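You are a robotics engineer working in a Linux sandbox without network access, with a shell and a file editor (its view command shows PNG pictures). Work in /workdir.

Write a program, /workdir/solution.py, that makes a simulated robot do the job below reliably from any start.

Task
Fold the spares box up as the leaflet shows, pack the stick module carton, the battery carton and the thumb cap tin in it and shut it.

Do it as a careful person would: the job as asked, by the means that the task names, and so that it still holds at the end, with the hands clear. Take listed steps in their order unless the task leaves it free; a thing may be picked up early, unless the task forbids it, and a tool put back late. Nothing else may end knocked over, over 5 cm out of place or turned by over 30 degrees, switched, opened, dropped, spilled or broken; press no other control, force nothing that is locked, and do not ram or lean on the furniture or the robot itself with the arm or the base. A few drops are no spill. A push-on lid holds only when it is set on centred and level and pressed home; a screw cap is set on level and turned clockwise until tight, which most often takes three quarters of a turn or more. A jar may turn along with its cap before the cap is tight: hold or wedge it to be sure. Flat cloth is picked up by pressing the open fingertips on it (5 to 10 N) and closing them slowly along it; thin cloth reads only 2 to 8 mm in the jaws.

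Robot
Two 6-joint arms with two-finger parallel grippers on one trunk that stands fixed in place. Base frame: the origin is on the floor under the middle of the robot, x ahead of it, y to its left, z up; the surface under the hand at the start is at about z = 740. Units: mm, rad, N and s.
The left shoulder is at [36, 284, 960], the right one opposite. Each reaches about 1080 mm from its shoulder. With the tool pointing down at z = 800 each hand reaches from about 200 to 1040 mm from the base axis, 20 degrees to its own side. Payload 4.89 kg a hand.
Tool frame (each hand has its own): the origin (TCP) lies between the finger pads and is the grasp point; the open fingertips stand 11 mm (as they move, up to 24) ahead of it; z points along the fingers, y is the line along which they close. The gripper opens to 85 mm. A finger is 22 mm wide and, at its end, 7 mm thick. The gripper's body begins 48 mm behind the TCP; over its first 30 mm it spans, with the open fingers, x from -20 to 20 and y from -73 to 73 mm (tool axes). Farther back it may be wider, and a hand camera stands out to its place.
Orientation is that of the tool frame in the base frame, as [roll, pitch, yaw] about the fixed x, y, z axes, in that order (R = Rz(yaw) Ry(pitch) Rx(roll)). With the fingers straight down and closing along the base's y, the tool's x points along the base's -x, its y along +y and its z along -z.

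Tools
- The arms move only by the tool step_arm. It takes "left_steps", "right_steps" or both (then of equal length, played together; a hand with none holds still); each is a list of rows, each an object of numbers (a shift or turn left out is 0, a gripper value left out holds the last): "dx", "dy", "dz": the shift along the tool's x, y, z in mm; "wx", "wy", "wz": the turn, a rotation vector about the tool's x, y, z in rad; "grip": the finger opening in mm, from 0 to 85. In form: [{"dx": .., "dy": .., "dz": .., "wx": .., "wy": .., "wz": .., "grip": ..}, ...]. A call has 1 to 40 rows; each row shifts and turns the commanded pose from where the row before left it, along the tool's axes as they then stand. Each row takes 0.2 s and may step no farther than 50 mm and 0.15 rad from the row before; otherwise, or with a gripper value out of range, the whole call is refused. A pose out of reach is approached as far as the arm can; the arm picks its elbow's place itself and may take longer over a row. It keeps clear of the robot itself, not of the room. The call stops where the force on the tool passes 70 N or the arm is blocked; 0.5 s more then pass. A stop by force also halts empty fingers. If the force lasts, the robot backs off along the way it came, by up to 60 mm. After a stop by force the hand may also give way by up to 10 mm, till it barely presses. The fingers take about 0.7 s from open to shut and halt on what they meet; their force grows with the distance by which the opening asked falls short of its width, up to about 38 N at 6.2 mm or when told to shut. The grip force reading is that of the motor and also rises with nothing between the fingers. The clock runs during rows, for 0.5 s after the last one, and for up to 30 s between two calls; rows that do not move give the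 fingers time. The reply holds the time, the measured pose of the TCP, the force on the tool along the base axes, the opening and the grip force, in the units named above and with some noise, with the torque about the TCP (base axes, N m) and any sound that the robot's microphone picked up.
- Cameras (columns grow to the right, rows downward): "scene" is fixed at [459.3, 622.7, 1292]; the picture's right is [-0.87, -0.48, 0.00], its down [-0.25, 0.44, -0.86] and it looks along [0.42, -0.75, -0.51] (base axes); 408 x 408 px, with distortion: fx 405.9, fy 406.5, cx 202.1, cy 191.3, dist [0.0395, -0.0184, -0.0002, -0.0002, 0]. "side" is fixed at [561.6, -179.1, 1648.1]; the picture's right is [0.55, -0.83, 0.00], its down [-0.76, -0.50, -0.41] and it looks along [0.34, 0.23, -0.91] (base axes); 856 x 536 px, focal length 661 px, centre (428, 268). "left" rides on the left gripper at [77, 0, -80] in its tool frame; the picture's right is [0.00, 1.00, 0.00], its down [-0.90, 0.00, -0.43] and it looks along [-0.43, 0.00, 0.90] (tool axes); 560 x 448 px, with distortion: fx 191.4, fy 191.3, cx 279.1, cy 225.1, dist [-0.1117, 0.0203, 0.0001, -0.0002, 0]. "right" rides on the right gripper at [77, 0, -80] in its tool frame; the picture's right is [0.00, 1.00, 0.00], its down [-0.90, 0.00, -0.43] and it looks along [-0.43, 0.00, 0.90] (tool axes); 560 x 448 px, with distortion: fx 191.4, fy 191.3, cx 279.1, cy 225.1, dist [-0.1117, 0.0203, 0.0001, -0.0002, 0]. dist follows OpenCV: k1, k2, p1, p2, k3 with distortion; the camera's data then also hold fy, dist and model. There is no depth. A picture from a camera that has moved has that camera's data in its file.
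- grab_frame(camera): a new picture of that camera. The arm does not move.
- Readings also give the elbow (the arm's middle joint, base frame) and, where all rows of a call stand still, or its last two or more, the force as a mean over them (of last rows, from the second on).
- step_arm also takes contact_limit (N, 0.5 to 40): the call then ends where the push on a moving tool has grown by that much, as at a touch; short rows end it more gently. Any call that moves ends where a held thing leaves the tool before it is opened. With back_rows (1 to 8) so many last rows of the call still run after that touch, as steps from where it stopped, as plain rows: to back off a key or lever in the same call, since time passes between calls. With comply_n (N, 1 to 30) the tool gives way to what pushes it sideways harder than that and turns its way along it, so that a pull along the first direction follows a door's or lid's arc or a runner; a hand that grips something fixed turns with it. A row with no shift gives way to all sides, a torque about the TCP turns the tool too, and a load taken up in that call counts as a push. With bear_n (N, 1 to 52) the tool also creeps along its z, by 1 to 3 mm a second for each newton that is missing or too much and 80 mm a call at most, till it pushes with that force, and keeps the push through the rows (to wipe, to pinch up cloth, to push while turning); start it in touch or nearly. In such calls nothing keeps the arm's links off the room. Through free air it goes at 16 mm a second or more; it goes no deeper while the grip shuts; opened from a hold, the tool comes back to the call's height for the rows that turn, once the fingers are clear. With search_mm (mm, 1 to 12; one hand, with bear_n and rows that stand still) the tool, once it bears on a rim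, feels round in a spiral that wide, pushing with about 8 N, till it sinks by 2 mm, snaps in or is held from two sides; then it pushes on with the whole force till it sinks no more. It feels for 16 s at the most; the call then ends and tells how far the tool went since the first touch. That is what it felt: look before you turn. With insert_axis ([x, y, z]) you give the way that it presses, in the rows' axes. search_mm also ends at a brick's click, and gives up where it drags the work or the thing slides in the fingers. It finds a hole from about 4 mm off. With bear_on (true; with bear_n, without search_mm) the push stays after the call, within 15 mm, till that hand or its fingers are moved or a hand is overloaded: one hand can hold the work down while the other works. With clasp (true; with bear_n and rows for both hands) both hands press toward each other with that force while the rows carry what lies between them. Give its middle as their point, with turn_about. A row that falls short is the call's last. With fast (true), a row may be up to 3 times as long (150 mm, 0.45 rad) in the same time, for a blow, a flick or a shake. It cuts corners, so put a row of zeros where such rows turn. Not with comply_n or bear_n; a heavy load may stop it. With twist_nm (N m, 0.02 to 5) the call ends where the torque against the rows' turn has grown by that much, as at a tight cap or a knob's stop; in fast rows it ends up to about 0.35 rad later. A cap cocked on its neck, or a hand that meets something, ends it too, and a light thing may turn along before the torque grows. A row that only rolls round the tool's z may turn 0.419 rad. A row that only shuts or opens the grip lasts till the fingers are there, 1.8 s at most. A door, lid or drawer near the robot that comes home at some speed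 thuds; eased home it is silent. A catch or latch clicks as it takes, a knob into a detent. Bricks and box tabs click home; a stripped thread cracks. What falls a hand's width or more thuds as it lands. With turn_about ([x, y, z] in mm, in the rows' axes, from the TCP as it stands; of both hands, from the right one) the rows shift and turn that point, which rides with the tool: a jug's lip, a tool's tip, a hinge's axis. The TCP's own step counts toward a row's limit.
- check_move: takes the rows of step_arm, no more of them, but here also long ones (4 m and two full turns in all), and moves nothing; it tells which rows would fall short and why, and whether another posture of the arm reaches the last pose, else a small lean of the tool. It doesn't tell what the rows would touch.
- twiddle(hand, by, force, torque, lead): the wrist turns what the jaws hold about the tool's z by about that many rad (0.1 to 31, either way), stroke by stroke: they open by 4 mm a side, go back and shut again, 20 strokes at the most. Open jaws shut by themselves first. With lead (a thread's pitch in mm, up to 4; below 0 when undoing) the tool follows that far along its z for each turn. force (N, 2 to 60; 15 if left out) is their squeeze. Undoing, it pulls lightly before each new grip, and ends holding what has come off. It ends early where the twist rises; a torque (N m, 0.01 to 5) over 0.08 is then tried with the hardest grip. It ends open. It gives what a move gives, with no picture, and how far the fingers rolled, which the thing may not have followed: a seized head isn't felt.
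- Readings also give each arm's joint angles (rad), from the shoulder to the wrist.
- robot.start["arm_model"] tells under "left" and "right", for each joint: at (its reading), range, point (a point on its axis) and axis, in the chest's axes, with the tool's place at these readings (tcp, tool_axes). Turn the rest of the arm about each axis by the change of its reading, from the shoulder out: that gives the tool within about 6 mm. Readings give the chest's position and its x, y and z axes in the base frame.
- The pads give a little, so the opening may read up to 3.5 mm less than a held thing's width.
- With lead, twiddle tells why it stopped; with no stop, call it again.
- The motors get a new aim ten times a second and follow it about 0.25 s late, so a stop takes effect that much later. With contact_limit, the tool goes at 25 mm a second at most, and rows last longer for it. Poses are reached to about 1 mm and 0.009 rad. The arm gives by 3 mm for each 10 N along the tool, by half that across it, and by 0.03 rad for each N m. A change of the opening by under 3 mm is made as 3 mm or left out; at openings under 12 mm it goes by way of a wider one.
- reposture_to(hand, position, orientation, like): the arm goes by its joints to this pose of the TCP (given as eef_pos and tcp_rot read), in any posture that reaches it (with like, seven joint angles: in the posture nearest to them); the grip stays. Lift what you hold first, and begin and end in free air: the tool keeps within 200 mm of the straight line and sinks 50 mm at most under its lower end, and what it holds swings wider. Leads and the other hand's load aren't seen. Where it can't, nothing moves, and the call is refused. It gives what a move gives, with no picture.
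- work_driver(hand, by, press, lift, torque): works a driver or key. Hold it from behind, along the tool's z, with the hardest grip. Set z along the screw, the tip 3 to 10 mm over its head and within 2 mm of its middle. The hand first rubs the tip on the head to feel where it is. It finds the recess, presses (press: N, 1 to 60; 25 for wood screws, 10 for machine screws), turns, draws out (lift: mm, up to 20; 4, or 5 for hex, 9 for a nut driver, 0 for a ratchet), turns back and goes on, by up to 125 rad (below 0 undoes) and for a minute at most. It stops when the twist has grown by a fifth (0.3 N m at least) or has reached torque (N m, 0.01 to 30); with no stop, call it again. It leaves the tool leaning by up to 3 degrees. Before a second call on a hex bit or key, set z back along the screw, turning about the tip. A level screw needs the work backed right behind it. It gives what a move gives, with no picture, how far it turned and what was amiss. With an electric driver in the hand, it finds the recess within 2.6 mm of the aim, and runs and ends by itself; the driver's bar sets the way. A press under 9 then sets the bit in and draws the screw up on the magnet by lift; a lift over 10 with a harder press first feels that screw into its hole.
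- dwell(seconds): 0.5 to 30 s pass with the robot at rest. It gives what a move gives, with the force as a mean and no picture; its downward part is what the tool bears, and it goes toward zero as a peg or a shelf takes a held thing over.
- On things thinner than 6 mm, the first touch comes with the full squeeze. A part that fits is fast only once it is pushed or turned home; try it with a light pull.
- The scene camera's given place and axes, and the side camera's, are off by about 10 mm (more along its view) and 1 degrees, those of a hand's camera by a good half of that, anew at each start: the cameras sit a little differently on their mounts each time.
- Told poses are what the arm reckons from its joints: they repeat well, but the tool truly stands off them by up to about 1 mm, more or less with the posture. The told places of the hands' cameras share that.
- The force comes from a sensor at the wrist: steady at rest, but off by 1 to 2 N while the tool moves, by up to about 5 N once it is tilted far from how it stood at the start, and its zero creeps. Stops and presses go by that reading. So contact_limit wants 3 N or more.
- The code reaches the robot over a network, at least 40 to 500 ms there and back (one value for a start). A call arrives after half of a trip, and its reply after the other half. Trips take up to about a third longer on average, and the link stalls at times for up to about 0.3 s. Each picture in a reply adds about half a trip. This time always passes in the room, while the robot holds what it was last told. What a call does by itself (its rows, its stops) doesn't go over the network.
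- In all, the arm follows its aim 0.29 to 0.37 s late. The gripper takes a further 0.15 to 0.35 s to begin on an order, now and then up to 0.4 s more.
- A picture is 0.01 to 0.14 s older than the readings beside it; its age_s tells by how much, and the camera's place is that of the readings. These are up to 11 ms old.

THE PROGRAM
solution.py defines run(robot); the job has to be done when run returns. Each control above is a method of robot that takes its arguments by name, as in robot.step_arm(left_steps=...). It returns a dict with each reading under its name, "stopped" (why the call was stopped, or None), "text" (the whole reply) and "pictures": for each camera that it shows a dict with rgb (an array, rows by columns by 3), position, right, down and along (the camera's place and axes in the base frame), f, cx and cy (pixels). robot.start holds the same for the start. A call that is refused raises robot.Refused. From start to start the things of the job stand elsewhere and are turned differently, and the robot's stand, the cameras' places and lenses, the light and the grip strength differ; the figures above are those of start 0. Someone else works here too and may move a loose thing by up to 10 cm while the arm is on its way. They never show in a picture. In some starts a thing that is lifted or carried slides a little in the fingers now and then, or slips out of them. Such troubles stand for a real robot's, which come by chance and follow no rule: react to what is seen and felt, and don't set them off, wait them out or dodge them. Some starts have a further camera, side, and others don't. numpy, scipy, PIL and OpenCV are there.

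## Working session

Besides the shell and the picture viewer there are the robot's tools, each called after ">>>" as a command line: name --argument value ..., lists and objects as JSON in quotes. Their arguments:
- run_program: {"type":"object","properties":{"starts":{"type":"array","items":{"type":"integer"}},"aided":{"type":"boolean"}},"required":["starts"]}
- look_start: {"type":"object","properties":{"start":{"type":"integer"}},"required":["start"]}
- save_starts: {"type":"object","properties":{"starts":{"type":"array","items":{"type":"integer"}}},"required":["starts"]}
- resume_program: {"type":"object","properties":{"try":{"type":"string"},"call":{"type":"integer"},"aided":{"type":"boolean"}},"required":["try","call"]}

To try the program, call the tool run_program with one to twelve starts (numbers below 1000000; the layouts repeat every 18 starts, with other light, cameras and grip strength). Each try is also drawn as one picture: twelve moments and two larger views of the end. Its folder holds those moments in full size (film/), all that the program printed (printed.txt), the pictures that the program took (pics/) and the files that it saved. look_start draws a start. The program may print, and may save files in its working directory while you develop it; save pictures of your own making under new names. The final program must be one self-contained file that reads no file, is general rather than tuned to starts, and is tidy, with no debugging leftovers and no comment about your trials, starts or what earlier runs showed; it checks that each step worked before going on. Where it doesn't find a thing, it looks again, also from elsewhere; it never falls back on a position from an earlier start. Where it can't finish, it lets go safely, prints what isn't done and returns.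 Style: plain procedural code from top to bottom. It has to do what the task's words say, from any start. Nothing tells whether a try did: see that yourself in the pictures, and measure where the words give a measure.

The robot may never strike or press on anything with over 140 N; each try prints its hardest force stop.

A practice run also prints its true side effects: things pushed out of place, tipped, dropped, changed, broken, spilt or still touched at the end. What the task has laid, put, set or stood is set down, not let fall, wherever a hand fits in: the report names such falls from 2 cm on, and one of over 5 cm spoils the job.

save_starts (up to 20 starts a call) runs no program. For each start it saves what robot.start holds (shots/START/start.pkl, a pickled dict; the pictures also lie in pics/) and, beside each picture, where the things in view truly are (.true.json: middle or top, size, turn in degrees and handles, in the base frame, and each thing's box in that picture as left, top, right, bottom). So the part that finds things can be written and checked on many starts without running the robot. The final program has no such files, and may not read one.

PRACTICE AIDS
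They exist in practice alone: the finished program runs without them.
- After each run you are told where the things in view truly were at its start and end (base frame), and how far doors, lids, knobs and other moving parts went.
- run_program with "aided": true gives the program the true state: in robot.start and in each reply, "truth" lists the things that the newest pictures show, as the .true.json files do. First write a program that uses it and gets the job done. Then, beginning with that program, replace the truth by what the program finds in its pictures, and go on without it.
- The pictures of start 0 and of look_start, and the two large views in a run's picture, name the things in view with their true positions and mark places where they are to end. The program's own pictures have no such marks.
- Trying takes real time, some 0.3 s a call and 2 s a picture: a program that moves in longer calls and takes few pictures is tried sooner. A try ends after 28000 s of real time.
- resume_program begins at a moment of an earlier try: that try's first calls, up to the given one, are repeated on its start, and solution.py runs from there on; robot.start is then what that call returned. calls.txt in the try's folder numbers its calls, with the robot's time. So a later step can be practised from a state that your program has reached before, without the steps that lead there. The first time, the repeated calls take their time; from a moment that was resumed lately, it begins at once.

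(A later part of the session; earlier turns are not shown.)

View /workdir/v/a.png

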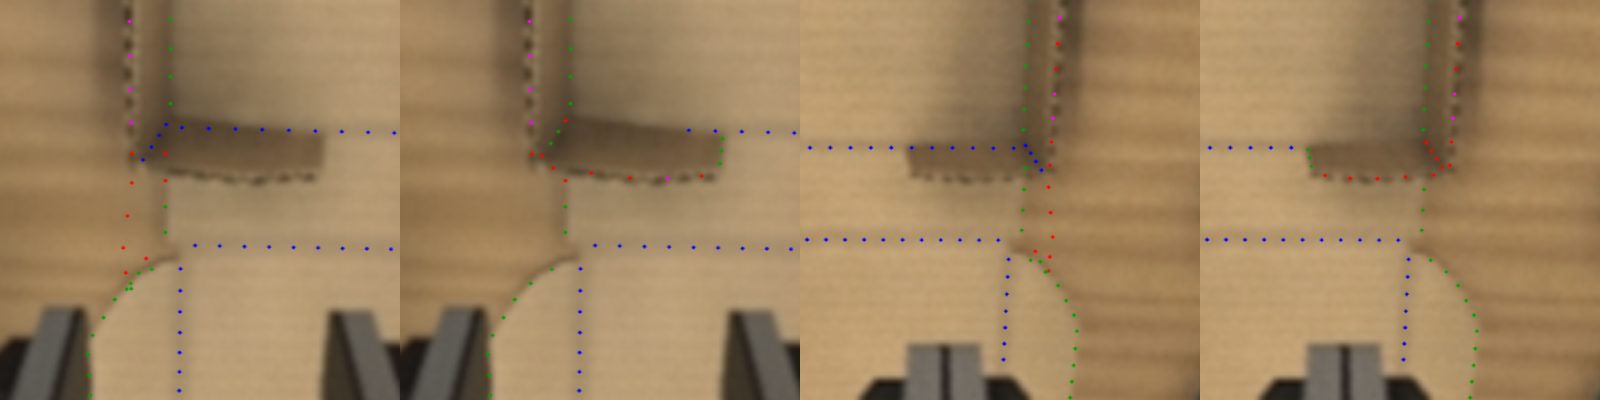

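```bash
cd /workdir; wc -l src/*; cat src/a_head.py src/b_move.py
```

```text
   83 src/a_head.py
  164 src/b_move.py
   83 src/c_items.py
  336 src/c_vision.py
  482 src/d_fold.py
   31 src/dev_cheat.py
   35 src/dev_log.py
   18 src/dev_r.py
   77 src/dev_truth.py
  196 src/e_pack.py
  118 src/f_run.py
 1623 total
"""Folds the spares box, packs the two cartons and the tin in it and shuts it.

Box frame: the origin lies on the table under the middle of the box's floor, u points
to the lid, v to the left of u and z up. A side or a hand is +1 (left) or -1 (right).
Lengths are in mm, angles in degrees and forces in N.
"""
import itertools
import re
from types import SimpleNamespace

import cv2
import numpy as np
from scipy import ndimage
from scipy.optimize import least_squares
from scipy.spatial.transform import Rotation

HAND = {1: "left", -1: "right"}
BOTH = (1, -1)
DOWN = np.diag([-1.0, 1.0, -1.0])
TABLE_ABOUT = 740.0
SHOULDER = np.array([36.0, 284.0])
LENS = np.array([77.0, 0.0, -80.0])

# The die-cut: hinges and edges as distances from the middle of the floor.
CARD = 2.5
SIDE_HINGE, SIDE_WIDTH = 86.4, 43.5
EAR_HINGE = 58.2
FRONT_HINGE, FRONT_HEIGHT, TOP_WIDTH, INNER_HEIGHT = -61.7, 42.9, 6.9, 41.5
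BACK_HINGE, BACK_HEIGHT, LID_LENGTH = 61.8, 43.2, 112.3
WING_HINGE, WING_WIDTH = 81.7, 34.3
TUCK_HINGE, TUCK_LENGTH = 217.3, 34.7
RIM = 45.4
FRONT = ("front", 0), ("top", 0), ("inner", 0)
LOCKED = dict(zip(FRONT, (89.5, 92, 87)))
UNLOCKED = [dict(zip(FRONT, (wall, *roll))) for wall in range(0, 80, 4)
            for roll in ((0, 0), (10, 15), (22, 60), (42, 60))]
SHUT = {("back", 0): 87, ("lid", 0): 93, ("flap", 0): 86}

# The things to pack: length, width and height, the place (u, v) of each in the box, and
# the range of its hue, as an angle in the plane of log(B/R) and log(G/R).
ITEMS = {
    "stick module carton": SimpleNamespace(size=(50, 42, 20), round=False, slot=(7, 50), hue=(35, 56)),
    "battery carton": SimpleNamespace(size=(56, 36, 18), round=False, slot=(7, 3), hue=(12, 35)),
    "thumb cap tin": SimpleNamespace(size=(48, 48, 20), round=True, slot=(7, -47), hue=(197, 220)),
}
LABEL_RADIUS = 21

# What is known at present: readings, aims of the hands, table, box pose and fold angles.
S = SimpleNamespace()


def sin(deg):
    return np.sin(np.radians(deg))


def cos(deg):
    return np.cos(np.radians(deg))


def ray(deg):
    return np.array([cos(deg), sin(deg)])


def rot(axis, deg):
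    return Rotation.from_euler(axis, deg, degrees=True).as_matrix()


def wrap(deg, period=360):
    return (deg + period / 2) % period - period / 2


def box_axes():
    return rot("z", S.box[2])


def to_base(points):
    return np.r_[S.box[:2], S.table] + np.asarray(points, float) @ box_axes().T


def to_box(points):
    return (np.asarray(points, float) - np.r_[S.box[:2], S.table]) @ box_axes()


# ---------------------------------------------------------------- moving

def call(name, **args):
    reply = getattr(S.robot, name)(**args)
    if "left_eef_pos" in reply:
        S.now = reply
    return reply


def measured(s):
    angles = S.now[HAND[s] + "_tcp_rot"]
    return np.array(S.now[HAND[s] + "_eef_pos"], float), Rotation.from_euler("xyz", angles).as_matrix()


def opening(s):
    return S.now[HAND[s] + "_width"]


def force(s):
    """The force on the tool, in the box's axes."""
    return np.array(S.now[HAND[s] + "_ft_force"]) @ box_axes()


def reach(width):
    """How far the fingertips stand ahead of the TCP at this opening."""
    return np.sqrt(57.15 ** 2 - (width / 2 - 5.7) ** 2) - 33.5


def fingertip(width=0, x=0, pad=0, up=0):
    """A tool point at the fingertips: x across them, on the +y or -y pad, so far up it."""
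    return np.array([x, pad * width / 2, reach(width) - up])


def aim(place, axes, grip=None, point=fingertip()):
    """The waypoint that brings a tool point to a place; place and axes are the box's."""
    axes = box_axes() @ axes
    return to_base(place) - axes @ point, axes, grip


def where(s, point=fingertip()):
    position, axes = measured(s)
    return to_box(position + axes @ point)


def sideways(s):
    """Fingers down, closing along u, with the camera on the hand's own side."""
    return rot("z", -90 * s) @ DOWN


def backwards(lean):
    """Fingers down, closing along v, with the camera and the wrist toward +u."""
    return rot("y", lean) @ rot("z", 180) @ DOWN


def leaning(toward, deg):
    """The turn that moves the wrist of an upright tool toward a level direction."""
    return Rotation.from_rotvec(np.radians(deg) * np.array([-toward[1], toward[0], 0.0])).as_matrix()


def plan_rows(paths, speed, turn):
    """Rows for the hands' waypoints, played together, and the waypoint that each row heads for."""
    at = {s: S.aim[s] for s in paths}
    rows, heading = {s: [] for s in paths}, []
    for i in range(max(len(path) for path in paths.values())):
        goal = {s: path[min(i, len(path) - 1)] for s, path in paths.items()}
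        spin = {s: Rotation.from_matrix(at[s][1].T @ goal[s][1]).as_rotvec() for s in paths}
        seconds = max(max(np.linalg.norm(goal[s][0] - at[s][0]) / speed, np.linalg.norm(spin[s]) / turn)
                      for s in paths)
        count = max(1, int(np.ceil(seconds / 0.2)))
        heading += [i] * count
        for s in paths:
            position, axes = at[s]
            for _ in range(count):
                step = np.r_[(goal[s][0] - position) @ axes, spin[s]] / count
                row = dict(zip(("dx", "dy", "dz", "wx", "wy", "wz"), step.tolist()))
                if goal[s][2] is not None:
                    row["grip"] = float(goal[s][2])
                rows[s].append(row)
                axes = axes @ Rotation.from_rotvec(spin[s] / count).as_matrix()
            at[s] = goal[s][:2]
    return rows, heading


def move(paths, speed=150, turn=0.6, settle=False, **options):
    """Takes the hands through their waypoints and tells how that ended.

    It returns "done", "touched" (with contact_limit) or "lost" (a carried thing is gone).
    With settle, the next move starts from where the hands are found to be.
    """
    rows, heading = plan_rows(paths, speed, turn)
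    for first in range(0, len(heading), 40):
        steps = {HAND[s] + "_steps": rows[s][first:first + 40] for s in paths}
        reply = call("step_arm", **steps, **options)
        if not reply["stopped"]:
            continue
        S.aim = {s: measured(s) for s in BOTH}
        if "as much as was asked" in reply["stopped"]:
            return "touched"
        if "left the tool" not in reply["stopped"]:
            raise RuntimeError("a hand was stopped: " + reply["stopped"])
        if S.carried:
            return "lost"
        row = re.search(r"stopped in row (\d+)", reply["text"])
        done = heading[min(first + int(row.group(1)) - 1, len(heading) - 1)] if row else -1
        return move({s: path[min(done, len(path) - 1):] for s, path in paths.items()},
                    speed, turn, settle, **options)
    for s, path in paths.items():
        S.aim[s] = measured(s) if settle else path[-1][:2]
    return "done"


def go(s, path, **options):
    return move({s: path}, **options)


def reaches(s, waypoint):
    rows, _ = plan_rows({s: [waypoint]}, 500, 2)
    return "fall short" not in call("check_move", **{HAND[s] + "_steps": rows[s]})["text"]


def shifted(s, step, grip=None):
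    position, axes = S.aim[s]
    return position + box_axes() @ np.array(step, float), axes, grip


def wait(s, rows=3, grip=None, **options):
    return go(s, [shifted(s, (0, 0, 0), grip)] * rows, **options)


def raised(s, height, grip=None):
    """The waypoint straight above the hand, with the TCP at least this far over the table."""
    return shifted(s, (0, 0, max(0, S.table + height - S.aim[s][0][2])), grip)


def bear_down(s, newtons):
    """Presses down from just above a surface and keeps the push until the hand moves on."""
    way = np.array([-0.2, 0, -0.98]) @ S.aim[s][1]
    wait(s, 6, bear_n=newtons, bear_on=True, insert_axis=way.tolist(), settle=True)


def lift_off(s, by=35):
    go(s, [shifted(s, (0, 0, by))] * 3, settle=True)


def step_aside(s, height=95, distance=160):
    """Lifts the hand over the box's walls and takes it out to its own side."""
    above, axes, _ = raised(s, height)
    beside = above.copy()
    beside[1] = S.box[1] + s * max(s * (above[1] - S.box[1]), distance)
    go(s, [(above, axes, None), (beside, axes, None)])


def push(s, way, newtons, zero, first, most):
    """Pushes along a way in short steps until the force at rest is reached; returns that force."""
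    way, step, gone = np.array(way, float), first, 0
    while True:
        go(s, [shifted(s, way * step)] * 2, speed=20)
        gone += step
        felt = (zero - force(s)) @ way
        if felt > 0.8 * newtons or gone >= most:
            return felt
        step = float(np.clip((newtons - felt) / 2.4, 0.5, 4))
```

```bash
cd /workdir; cat src/c_vision.py
```

```text
# ---------------------------------------------------------------- seeing the box

def die_cut():
    """The hinged panels, parents first: parent, crease and cut edges, as they lie in the flat blank."""
    def both_ways(*half):
        return [(u, -v) for u, v in half[::-1]] + list(half)

    def across(u, half_width):
        return both_ways((u, half_width))

    def two_edges(*edge):
        return [edge, [(u, -v) for u, v in edge]]

    top, inner = FRONT_HINGE - FRONT_HEIGHT, FRONT_HINGE - FRONT_HEIGHT - TOP_WIDTH
    lid, rim = BACK_HINGE + BACK_HEIGHT, SIDE_HINGE + SIDE_WIDTH
    panels = {
        ("front", 0): (FLOOR, across(FRONT_HINGE, 86), two_edges((-66, 87), (top, 87))),
        ("top", 0): (("front", 0), across(top, 86), two_edges((top, 87), (inner, 87))),
        ("inner", 0): (("top", 0), across(inner, 82), [both_ways((-153, 82.5), (inner, 82.5))]),
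        ("back", 0): (FLOOR, across(BACK_HINGE, 86), two_edges((66, 87), (lid, 87))),
        ("lid", 0): (("back", 0), across(lid, 81), two_edges((210, WING_HINGE), (TUCK_HINGE, WING_HINGE))),
        ("flap", 0): (("lid", 0), across(TUCK_HINGE, 76), [both_ways((252, 66), (TUCK_HINGE, 77.5))]),
    }
    for s in BOTH:
        for name, parent, crease, edge in (
                ("side", FLOOR, [(-EAR_HINGE, SIDE_HINGE), (EAR_HINGE, SIDE_HINGE)],
                 [(-EAR_HINGE, rim), (EAR_HINGE, rim)]),
                ("front ear", ("side", s), [(-EAR_HINGE, 89), (-EAR_HINGE, 127.5)],
                 [(-EAR_HINGE, 127.5), (-94, 127.5), (-114.5, 118), (-114.5, 89)]),
                ("back ear", ("side", s), [(EAR_HINGE, 89), (EAR_HINGE, 127.5)],
                 [(EAR_HINGE, 127.5), (90, 127.5), (108, 118), (108, 89)]),
                ("wing", ("lid", 0), [(110, WING_HINGE), (210, WING_HINGE)],
                 [(110, WING_HINGE), (112, 88), (124, 103), (148, 116), (197, 116), (210, WING_HINGE)])):
            panels[name, s] = parent, np.multiply(crease, (1, s)), [np.multiply(edge, (1, s))]
    return panels


def model_of(panels):
    """Hinges and outlines of the panels, and marks to look for along their creases, edges and slots."""
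    model = SimpleNamespace(keys=[FLOOR] + list(panels), parent=[0], pivot=[None], axis=[None], outline=[None])
    marks = []

    def mark(index, kind, start, end, middle):
        start, end = np.array(start, float), np.array(end, float)
        length = np.linalg.norm(end - start)
        along = (end - start) / length
        outward = np.array([along[1], -along[0]])
        outward *= np.sign(outward @ (start - middle))
        count = int(length / 8.5)
        for i in range(count):
            marks.append(np.r_[index, kind, start + (end - start) * (i + 0.5) / count, 0, along, 0, outward, 0])
        return outward

    for s in BOTH:
        mark(0, SLOT, (-55, 30 * s), (-55, 65 * s), (0, 0))
    for index, (parent, crease, edges) in enumerate(panels.values(), 1):
        outline = cv2.convexHull(np.vstack([crease] + edges).astype(np.float32))[:, 0].astype(float)
        inward = mark(index, CREASE, *crease, outline.mean(0))
        for edge in edges:
            for start, end in zip(edge[:-1], edge[1:]):
                mark(index, CUT, start, end, outline.mean(0))
        model.parent.append(model.keys.index(parent))
        model.pivot.append(np.r_[crease[0], 0])
        model.axis.append(np.array([-inward[1], inward[0], 0]))
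        model.outline.append(outline)
    marks = np.array(marks)
    model.panel, model.kind = marks[:, 0].astype(int), marks[:, 1].astype(int)
    model.point, model.along, model.outward = marks[:, 2:5], marks[:, 5:8], marks[:, 8:11]
    return model


FLOOR = ("floor", 0)
SLOT, CREASE, CUT = range(3)
LINE, STEP, FLUTES = range(3)
MODEL = model_of(die_cut())


def panel_poses(fold):
    axes, origins = [np.eye(3)], [np.array([0, 0, CARD / 2])]
    turns = Rotation.from_rotvec([np.radians(fold[key]) * axis
                                  for key, axis in zip(MODEL.keys[1:], MODEL.axis[1:])]).as_matrix()
    for parent, pivot, turn in zip(MODEL.parent[1:], MODEL.pivot[1:], turns):
        origins.append(origins[parent] + axes[parent] @ (pivot - turn @ pivot))
        axes.append(axes[parent] @ turn)
    return np.array(axes), np.array(origins)


def posed(poses, panel, vectors, points=False):
    """Vectors or points of the flat blank as they stand in the folded box."""
    return np.einsum("nij,nj->ni", poses[0][panel], vectors) + (poses[1][panel] if points else 0)


def camera(view, mount=None):
    """The place and the axes of a view's camera, with the error of its mount taken out."""
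    mount = S.mount[view.hand] if mount is None else mount
    turn = Rotation.from_rotvec(np.radians(mount[3:])).as_matrix()
    return view.place + view.axes @ mount[:3], view.axes @ turn


def project(view, points, mount=None):
    """The pixels of points of the base frame."""
    place, axes = camera(view, mount)
    x, y, z = np.moveaxis((points - place) @ axes, -1, 0)
    z = np.maximum(z, np.hypot(x, y) / 2.4 + 1e-6)
    x, y = x / z, y / z
    k1, k2, p1, p2, k3 = view.dist
    r2 = x * x + y * y
    scale = 1 + r2 * (k1 + r2 * (k2 + r2 * k3))
    return np.stack([x * scale + 2 * p1 * x * y + p2 * (r2 + 2 * x * x),
                     y * scale + 2 * p2 * x * y + p1 * (r2 + 2 * y * y)], -1) * view.focal + view.centre


def sample(image, pixels):
    """The image's values at whole pixels, and zero outside it."""
    x, y = np.moveaxis(np.rint(pixels).astype(int), -1, 0)
    inside = (x >= 0) & (x < image.shape[1]) & (y >= 0) & (y < image.shape[0])
    return image[y * inside, x * inside] * inside


def view_from(s, picture):
    light = np.log(picture["rgb"].astype(np.float32) + 8)
    return SimpleNamespace(
        hand=s, light=light, place=np.array(picture["position"], float),
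        axes=np.array([picture[axis] for axis in ("right", "down", "along")], float).T,
        focal=np.array([picture["f"], picture.get("fy", picture["f"])]),
        centre=np.array([picture["cx"], picture["cy"]]), dist=picture.get("dist", np.zeros(5)))


def take_view(s):
    return view_from(s, call("grab_frame", camera=HAND[s])["pictures"][HAND[s]])


def with_cues(view):
    """Adds how much each pixel looks like a dark line, a step or a fluted edge, in twelve directions."""
    bright, pale = view.light[..., :2].mean(2), view.light[..., 2] - view.light[..., 0]
    smooth = cv2.GaussianBlur(np.dstack([bright, pale]), (0, 0), 1.2)
    warm = smooth[..., 1] < np.percentile(smooth[..., 1], 85) - 0.25
    black = (smooth[..., 0] < np.median(smooth[..., 0][warm]) - 0.95) & ~warm
    hands = cv2.dilate(cv2.morphologyEx(black.astype(np.uint8), cv2.MORPH_OPEN, np.ones((5, 5))), np.ones((9, 9)))
    view.clear = hands == 0
    view.clear[:3], view.clear[-3:], view.clear[:, :3], view.clear[:, -3:] = False, False, False, False
    slope = [cv2.Sobel(cv2.GaussianBlur(bright, (0, 0), 0.7), -1, dx, 1 - dx, ksize=1) / 2 for dx in (1, 0)]
    y, x = np.mgrid[-10:11, -10:11]
    view.cues = np.zeros((3, 12) + bright.shape, np.float32)
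    for i in range(12):
        across, along = x * cos(15 * i) + y * sin(15 * i), y * cos(15 * i) - x * sin(15 * i)

        def bell(width):
            weights = np.exp(-across ** 2 / (2 * width ** 2) - along ** 2 / 32)
            return weights / weights.sum()

        line = cv2.filter2D(bright, -1, bell(3.2) - bell(1.2))
        edge = across * bell(1.1) / np.abs(across * bell(1.1)).sum() * 2
        step = np.hypot(cv2.filter2D(pale, -1, edge) / 0.05, cv2.filter2D(bright, -1, edge) / 0.12)
        ripple = slope[1] * cos(15 * i) - slope[0] * sin(15 * i)
        flutes = cv2.filter2D(np.abs(ripple), -1, bell(1.0)) - np.abs(cv2.filter2D(ripple, -1, bell(1.0)))
        for cue, strength in ((LINE, np.maximum(line, 0) / 0.014), (STEP, step), (FLUTES, flutes / 0.03)):
            view.cues[cue, i] = strength ** 2 / (1 + strength ** 2) * view.clear
    return view


def visible_marks(view, box, fold, every=1):
    """The marks that this view can show: their panels, places and directions, and the cue of each."""
    poses, panel = panel_poses(fold), MODEL.panel
    eye = (camera(view)[0] - np.r_[box[:2], S.table]) @ rot("z", box[2])
    middle = posed(poses, panel, MODEL.point, True)
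    sight = (eye - middle) / np.linalg.norm(eye - middle, axis=1)[:, None]
    face, other = poses[0][panel, :, 2], poses[0][np.array(MODEL.parent)[panel], :, 2]
    facing, bend = np.sign((face * sight).sum(1)), (face * other).sum(1)
    valley = (facing > 0) & ((other * sight).sum(1) > 0)
    end_on = (posed(poses, panel, MODEL.outward) * sight).sum(1) > 0.62

    cue = np.where(MODEL.kind == CUT, STEP, LINE)
    offset = face * facing[:, None] * CARD / 2
    fluted = (MODEL.kind == CUT) & end_on & (np.abs(MODEL.along[:, 0]) > 0.7)
    cue[fluted], offset[fluted] = FLUTES, 0
    corner = (MODEL.kind == CREASE) & (bend < cos(25))
    cue[corner] = STEP
    offset[corner] = ((face + other) * (np.where(valley, 1, -1) / (1.2 + bend))[:, None] * CARD / 2)[corner]

    points, shown = middle + offset, np.arange(len(panel)) % every == 0
    for index, outline in enumerate(MODEL.outline[1:], 1):
        start, end = (points - poses[1][index]) @ poses[0][index], (eye - poses[1][index]) @ poses[0][index]
        part = start[:, 2] / (start[:, 2] - end[2] + 1e-9)
        hit = (start + part[:, None] * (end - start))[:, None, :2] - outline
        sides = np.roll(outline, -1, 0) - outline
        inside = (sides[:, 0] * hit[..., 1] - sides[:, 1] * hit[..., 0] > -np.hypot(*sides.T)).all(1)
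        own = (panel == index) | (MODEL.kind == CREASE) & (np.array(MODEL.parent)[panel] == index)
        shown &= own | ~(inside & (part > 0.004) & (part < 1))
    flat = MODEL.point + np.einsum("nji,nj->ni", poses[0][panel], offset)
    return SimpleNamespace(panel=panel[shown], point=flat[shown], along=MODEL.along[shown], cue=cue[shown])


def mark_pixels(view, marks, box, fold, mount=None, shift=np.zeros(3)):
    """Where the marks fall in the picture, and the directions across them there."""
    poses, axes = panel_poses(fold), rot("z", box[2])
    points = posed(poses, marks.panel, marks.point, True) @ axes.T + np.r_[box[:2], S.table] + shift
    pixels = project(view, points, mount)
    along = project(view, points + posed(poses, marks.panel, marks.along) @ axes.T, mount) - pixels
    return pixels, along[..., ::-1] * (1, -1) / (np.linalg.norm(along, axis=-1, keepdims=True) + 1e-9)


def cue_at(cues, marks, pixels, across):
    """How well each mark shows at these pixels."""
    turn = np.rint(np.degrees(np.arctan2(across[..., 1], across[..., 0])) / 15).astype(int) % 12
    rows, columns = cues.shape[2:]
    x, y = np.clip(pixels[..., 0], 0, columns - 2), np.clip(pixels[..., 1], 0, rows - 2)
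    return sum(cues[marks.cue, turn, y.astype(int) + j, x.astype(int) + i]
               * np.abs(1 - i - x % 1) * np.abs(1 - j - y % 1) for i in (0, 1) for j in (0, 1))


def evidence(view, box, fold, panels=None):
    """How well the marks of some panels, or of all, show in the picture: one figure for each mark."""
    marks = visible_marks(view, box, fold)
    pixels, across = mark_pixels(view, marks, box, fold)
    strength = cue_at(view.cues, marks, pixels + np.array([-1, 0, 1])[:, None, None] * across, across).max(0)
    return strength[sample(view.clear, pixels) & (panels is None or panels[marks.panel])] - 0.4


def clarity(view, box, fold):
    shown = evidence(view, box, fold)
    return shown.sum() / max(len(shown), 100)


def search_pose(view, box, fold, distance, angle, step):
    """The box poses around a given one whose marks show best: one for each turn tried, the best first."""
    grid = np.arange(-distance, distance + 0.1, step)
    shifts = np.stack(np.meshgrid(grid, grid, 0), -1).reshape(-1, 1, 3)
    marks, found = visible_marks(view, box, fold, every=1 + step // 4), []
    cues = ndimage.maximum_filter(view.cues, (1, 1, step - 1, step - 1))
    for turn in np.arange(-angle, angle + 0.1, step / 2):
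        pixels, across = mark_pixels(view, marks, box + (0, 0, turn), fold, shift=shifts)
        score = (cue_at(cues, marks, pixels, across) - cues.mean() * sample(view.clear, pixels)).sum(1)
        found.append((score.max(), box + np.r_[shifts[score.argmax(), 0, :2], turn]))
    return [pose for _, pose in sorted(found, key=lambda pair: -pair[0])]


def find_pose(view, box, fold, distance=0, angle=0):
    """The pose that shows best: close to a given one or, with a distance and an angle, that far around it."""
    rough = search_pose(view, box, fold, distance, angle, 7)[:4] if distance else [box]
    poses = [refine([view], search_pose(view, pose, fold, 10, 3, 2)[0], fold)[0] for pose in rough]
    return max(poses, key=lambda pose: clarity(view, pose, fold))


def swings(*keys, first=0, last=111):
    """All the ways in which these creases may stand."""
    return [dict(zip(keys, angles)) for angles in itertools.product(range(first, last, 3), repeat=len(keys))]


def best_fold(view, box, fold, choices):
    """The fold angles with that one of the choices whose panels show best."""
    moving = np.array([key in choices[0] for key in MODEL.keys])
    for index, parent in enumerate(MODEL.parent):
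        moving[index] |= moving[parent]
    return max(({**fold, **choice} for choice in choices), key=lambda each: evidence(view, box, each, moving).sum())


def match(view, box, fold, radius):
    """Finds each visible mark in the picture, within so many pixels across it."""
    marks = visible_marks(view, box, fold)
    pixels, marks.across = mark_pixels(view, marks, box, fold)
    offsets = np.arange(-radius, radius + 0.1, 0.25)
    strength = cue_at(view.cues, marks, pixels + offsets[:, None, None] * marks.across, marks.across)
    strength = strength / (1.05 - strength)
    peak = (strength * np.exp(-(offsets[:, None] / radius) ** 2 / 3)).argmax(0)
    height = strength[peak, np.arange(len(peak))]
    weights = np.maximum(strength - 0.6 * height, 0) * (np.abs(offsets[:, None] - offsets[peak]) < 2.1) + 1e-9
    marks.target = pixels + (offsets @ weights / weights.sum(0))[:, None] * marks.across
    marks.weight = np.sqrt(height / (1 + height)) * (height > 0.3) * (peak > 0) * (peak < len(offsets) - 1)
    return marks


def fit(views, matches, box, fold, fold_play=0, mounts=False):
    """The box pose that lays the marks on their matches; fold angles and camera mounts may give as well."""
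    keys = MODEL.keys[1:] if fold_play else []

    def unpack(values):
        angles = {key: fold[key] + change for key, change in zip(keys, values[3:])}
        return values[:3], {**fold, **angles}, dict(zip(BOTH, values[-12:].reshape(2, 6))) if mounts else S.mount

    def misfit(values):
        pose, angles, mount = unpack(values)
        errors = np.concatenate([
            ((mark_pixels(view, marks, pose, angles, mount[view.hand])[0] - marks.target) * marks.across).sum(1)
            * marks.weight for view, marks in zip(views, matches)])
        return np.r_[np.sign(errors) * np.sqrt(np.log1p((errors / 0.7) ** 2)), (values - start) / play]

    start = np.r_[box, np.zeros(len(keys) + 12 * mounts)]
    play = np.r_[30, 30, 10, [fold_play if abs(fold[key]) > 4 else 0.2 for key in keys],
                 [2, 2, 2, 0.25, 0.25, 0.25] * 2 * mounts]
    first = start + np.r_[np.zeros(len(start) - 12), S.mount[1], S.mount[-1]] if mounts else start
    return unpack(least_squares(misfit, first, x_scale=np.minimum(play, 1), max_nfev=12).x)


def refine(views, box, fold, fold_play=0):
    angles = fold
    for radius in (5, 3, 2):
        box, angles, _ = fit(views, [match(view, box, angles, radius) for view in views], box, fold, fold_play)
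    return box, angles


def calibrate(views, box):
    """Finds the cameras' mounts and the flat blank's pose from several views; tells whether all of them agree."""
    boxes = [find_pose(view, box, S.fold, 21, 3.5) for view in views]
    S.box = np.median(boxes, 0)
    for radius in (6, 5, 3, 2, 2):
        matches = [match(view, pose, S.fold, radius) for view, pose in zip(views, boxes)]
        S.box, _, S.mount = fit(views, matches, S.box, S.fold, mounts=True)
        boxes = [S.box] * len(views)
    return min(clarity(view, S.box, S.fold) for view in views) > 0.18


def see_box(view, unsure):
    """Updates the box's pose and fold angles from a view, and tells whether the box shows in it.

    Each member of unsure lists the ways in which some of the panels may stand.
    """
    best = 0.2, None, None
    for distance, angle in ((0, 0), (112, 28)):
        box, fold = find_pose(view, S.box, S.fold, distance, angle), S.fold
        for choices in unsure:
            fold = best_fold(view, box, fold, choices)
        box, fold = refine([view], box, fold, 3)
        best = max(best, (clarity(view, box, fold), box, fold), key=lambda found: found[0])
        if best[0] > 0.28:
            break
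    if best[1] is not None:
        S.box, S.fold = best[1:]
    return best[1] is not None


def measure_box(s, *unsure):
    if not see_box(with_cues(take_view(s)), unsure):
        raise RuntimeError("the box is not to be seen as it was expected")
```

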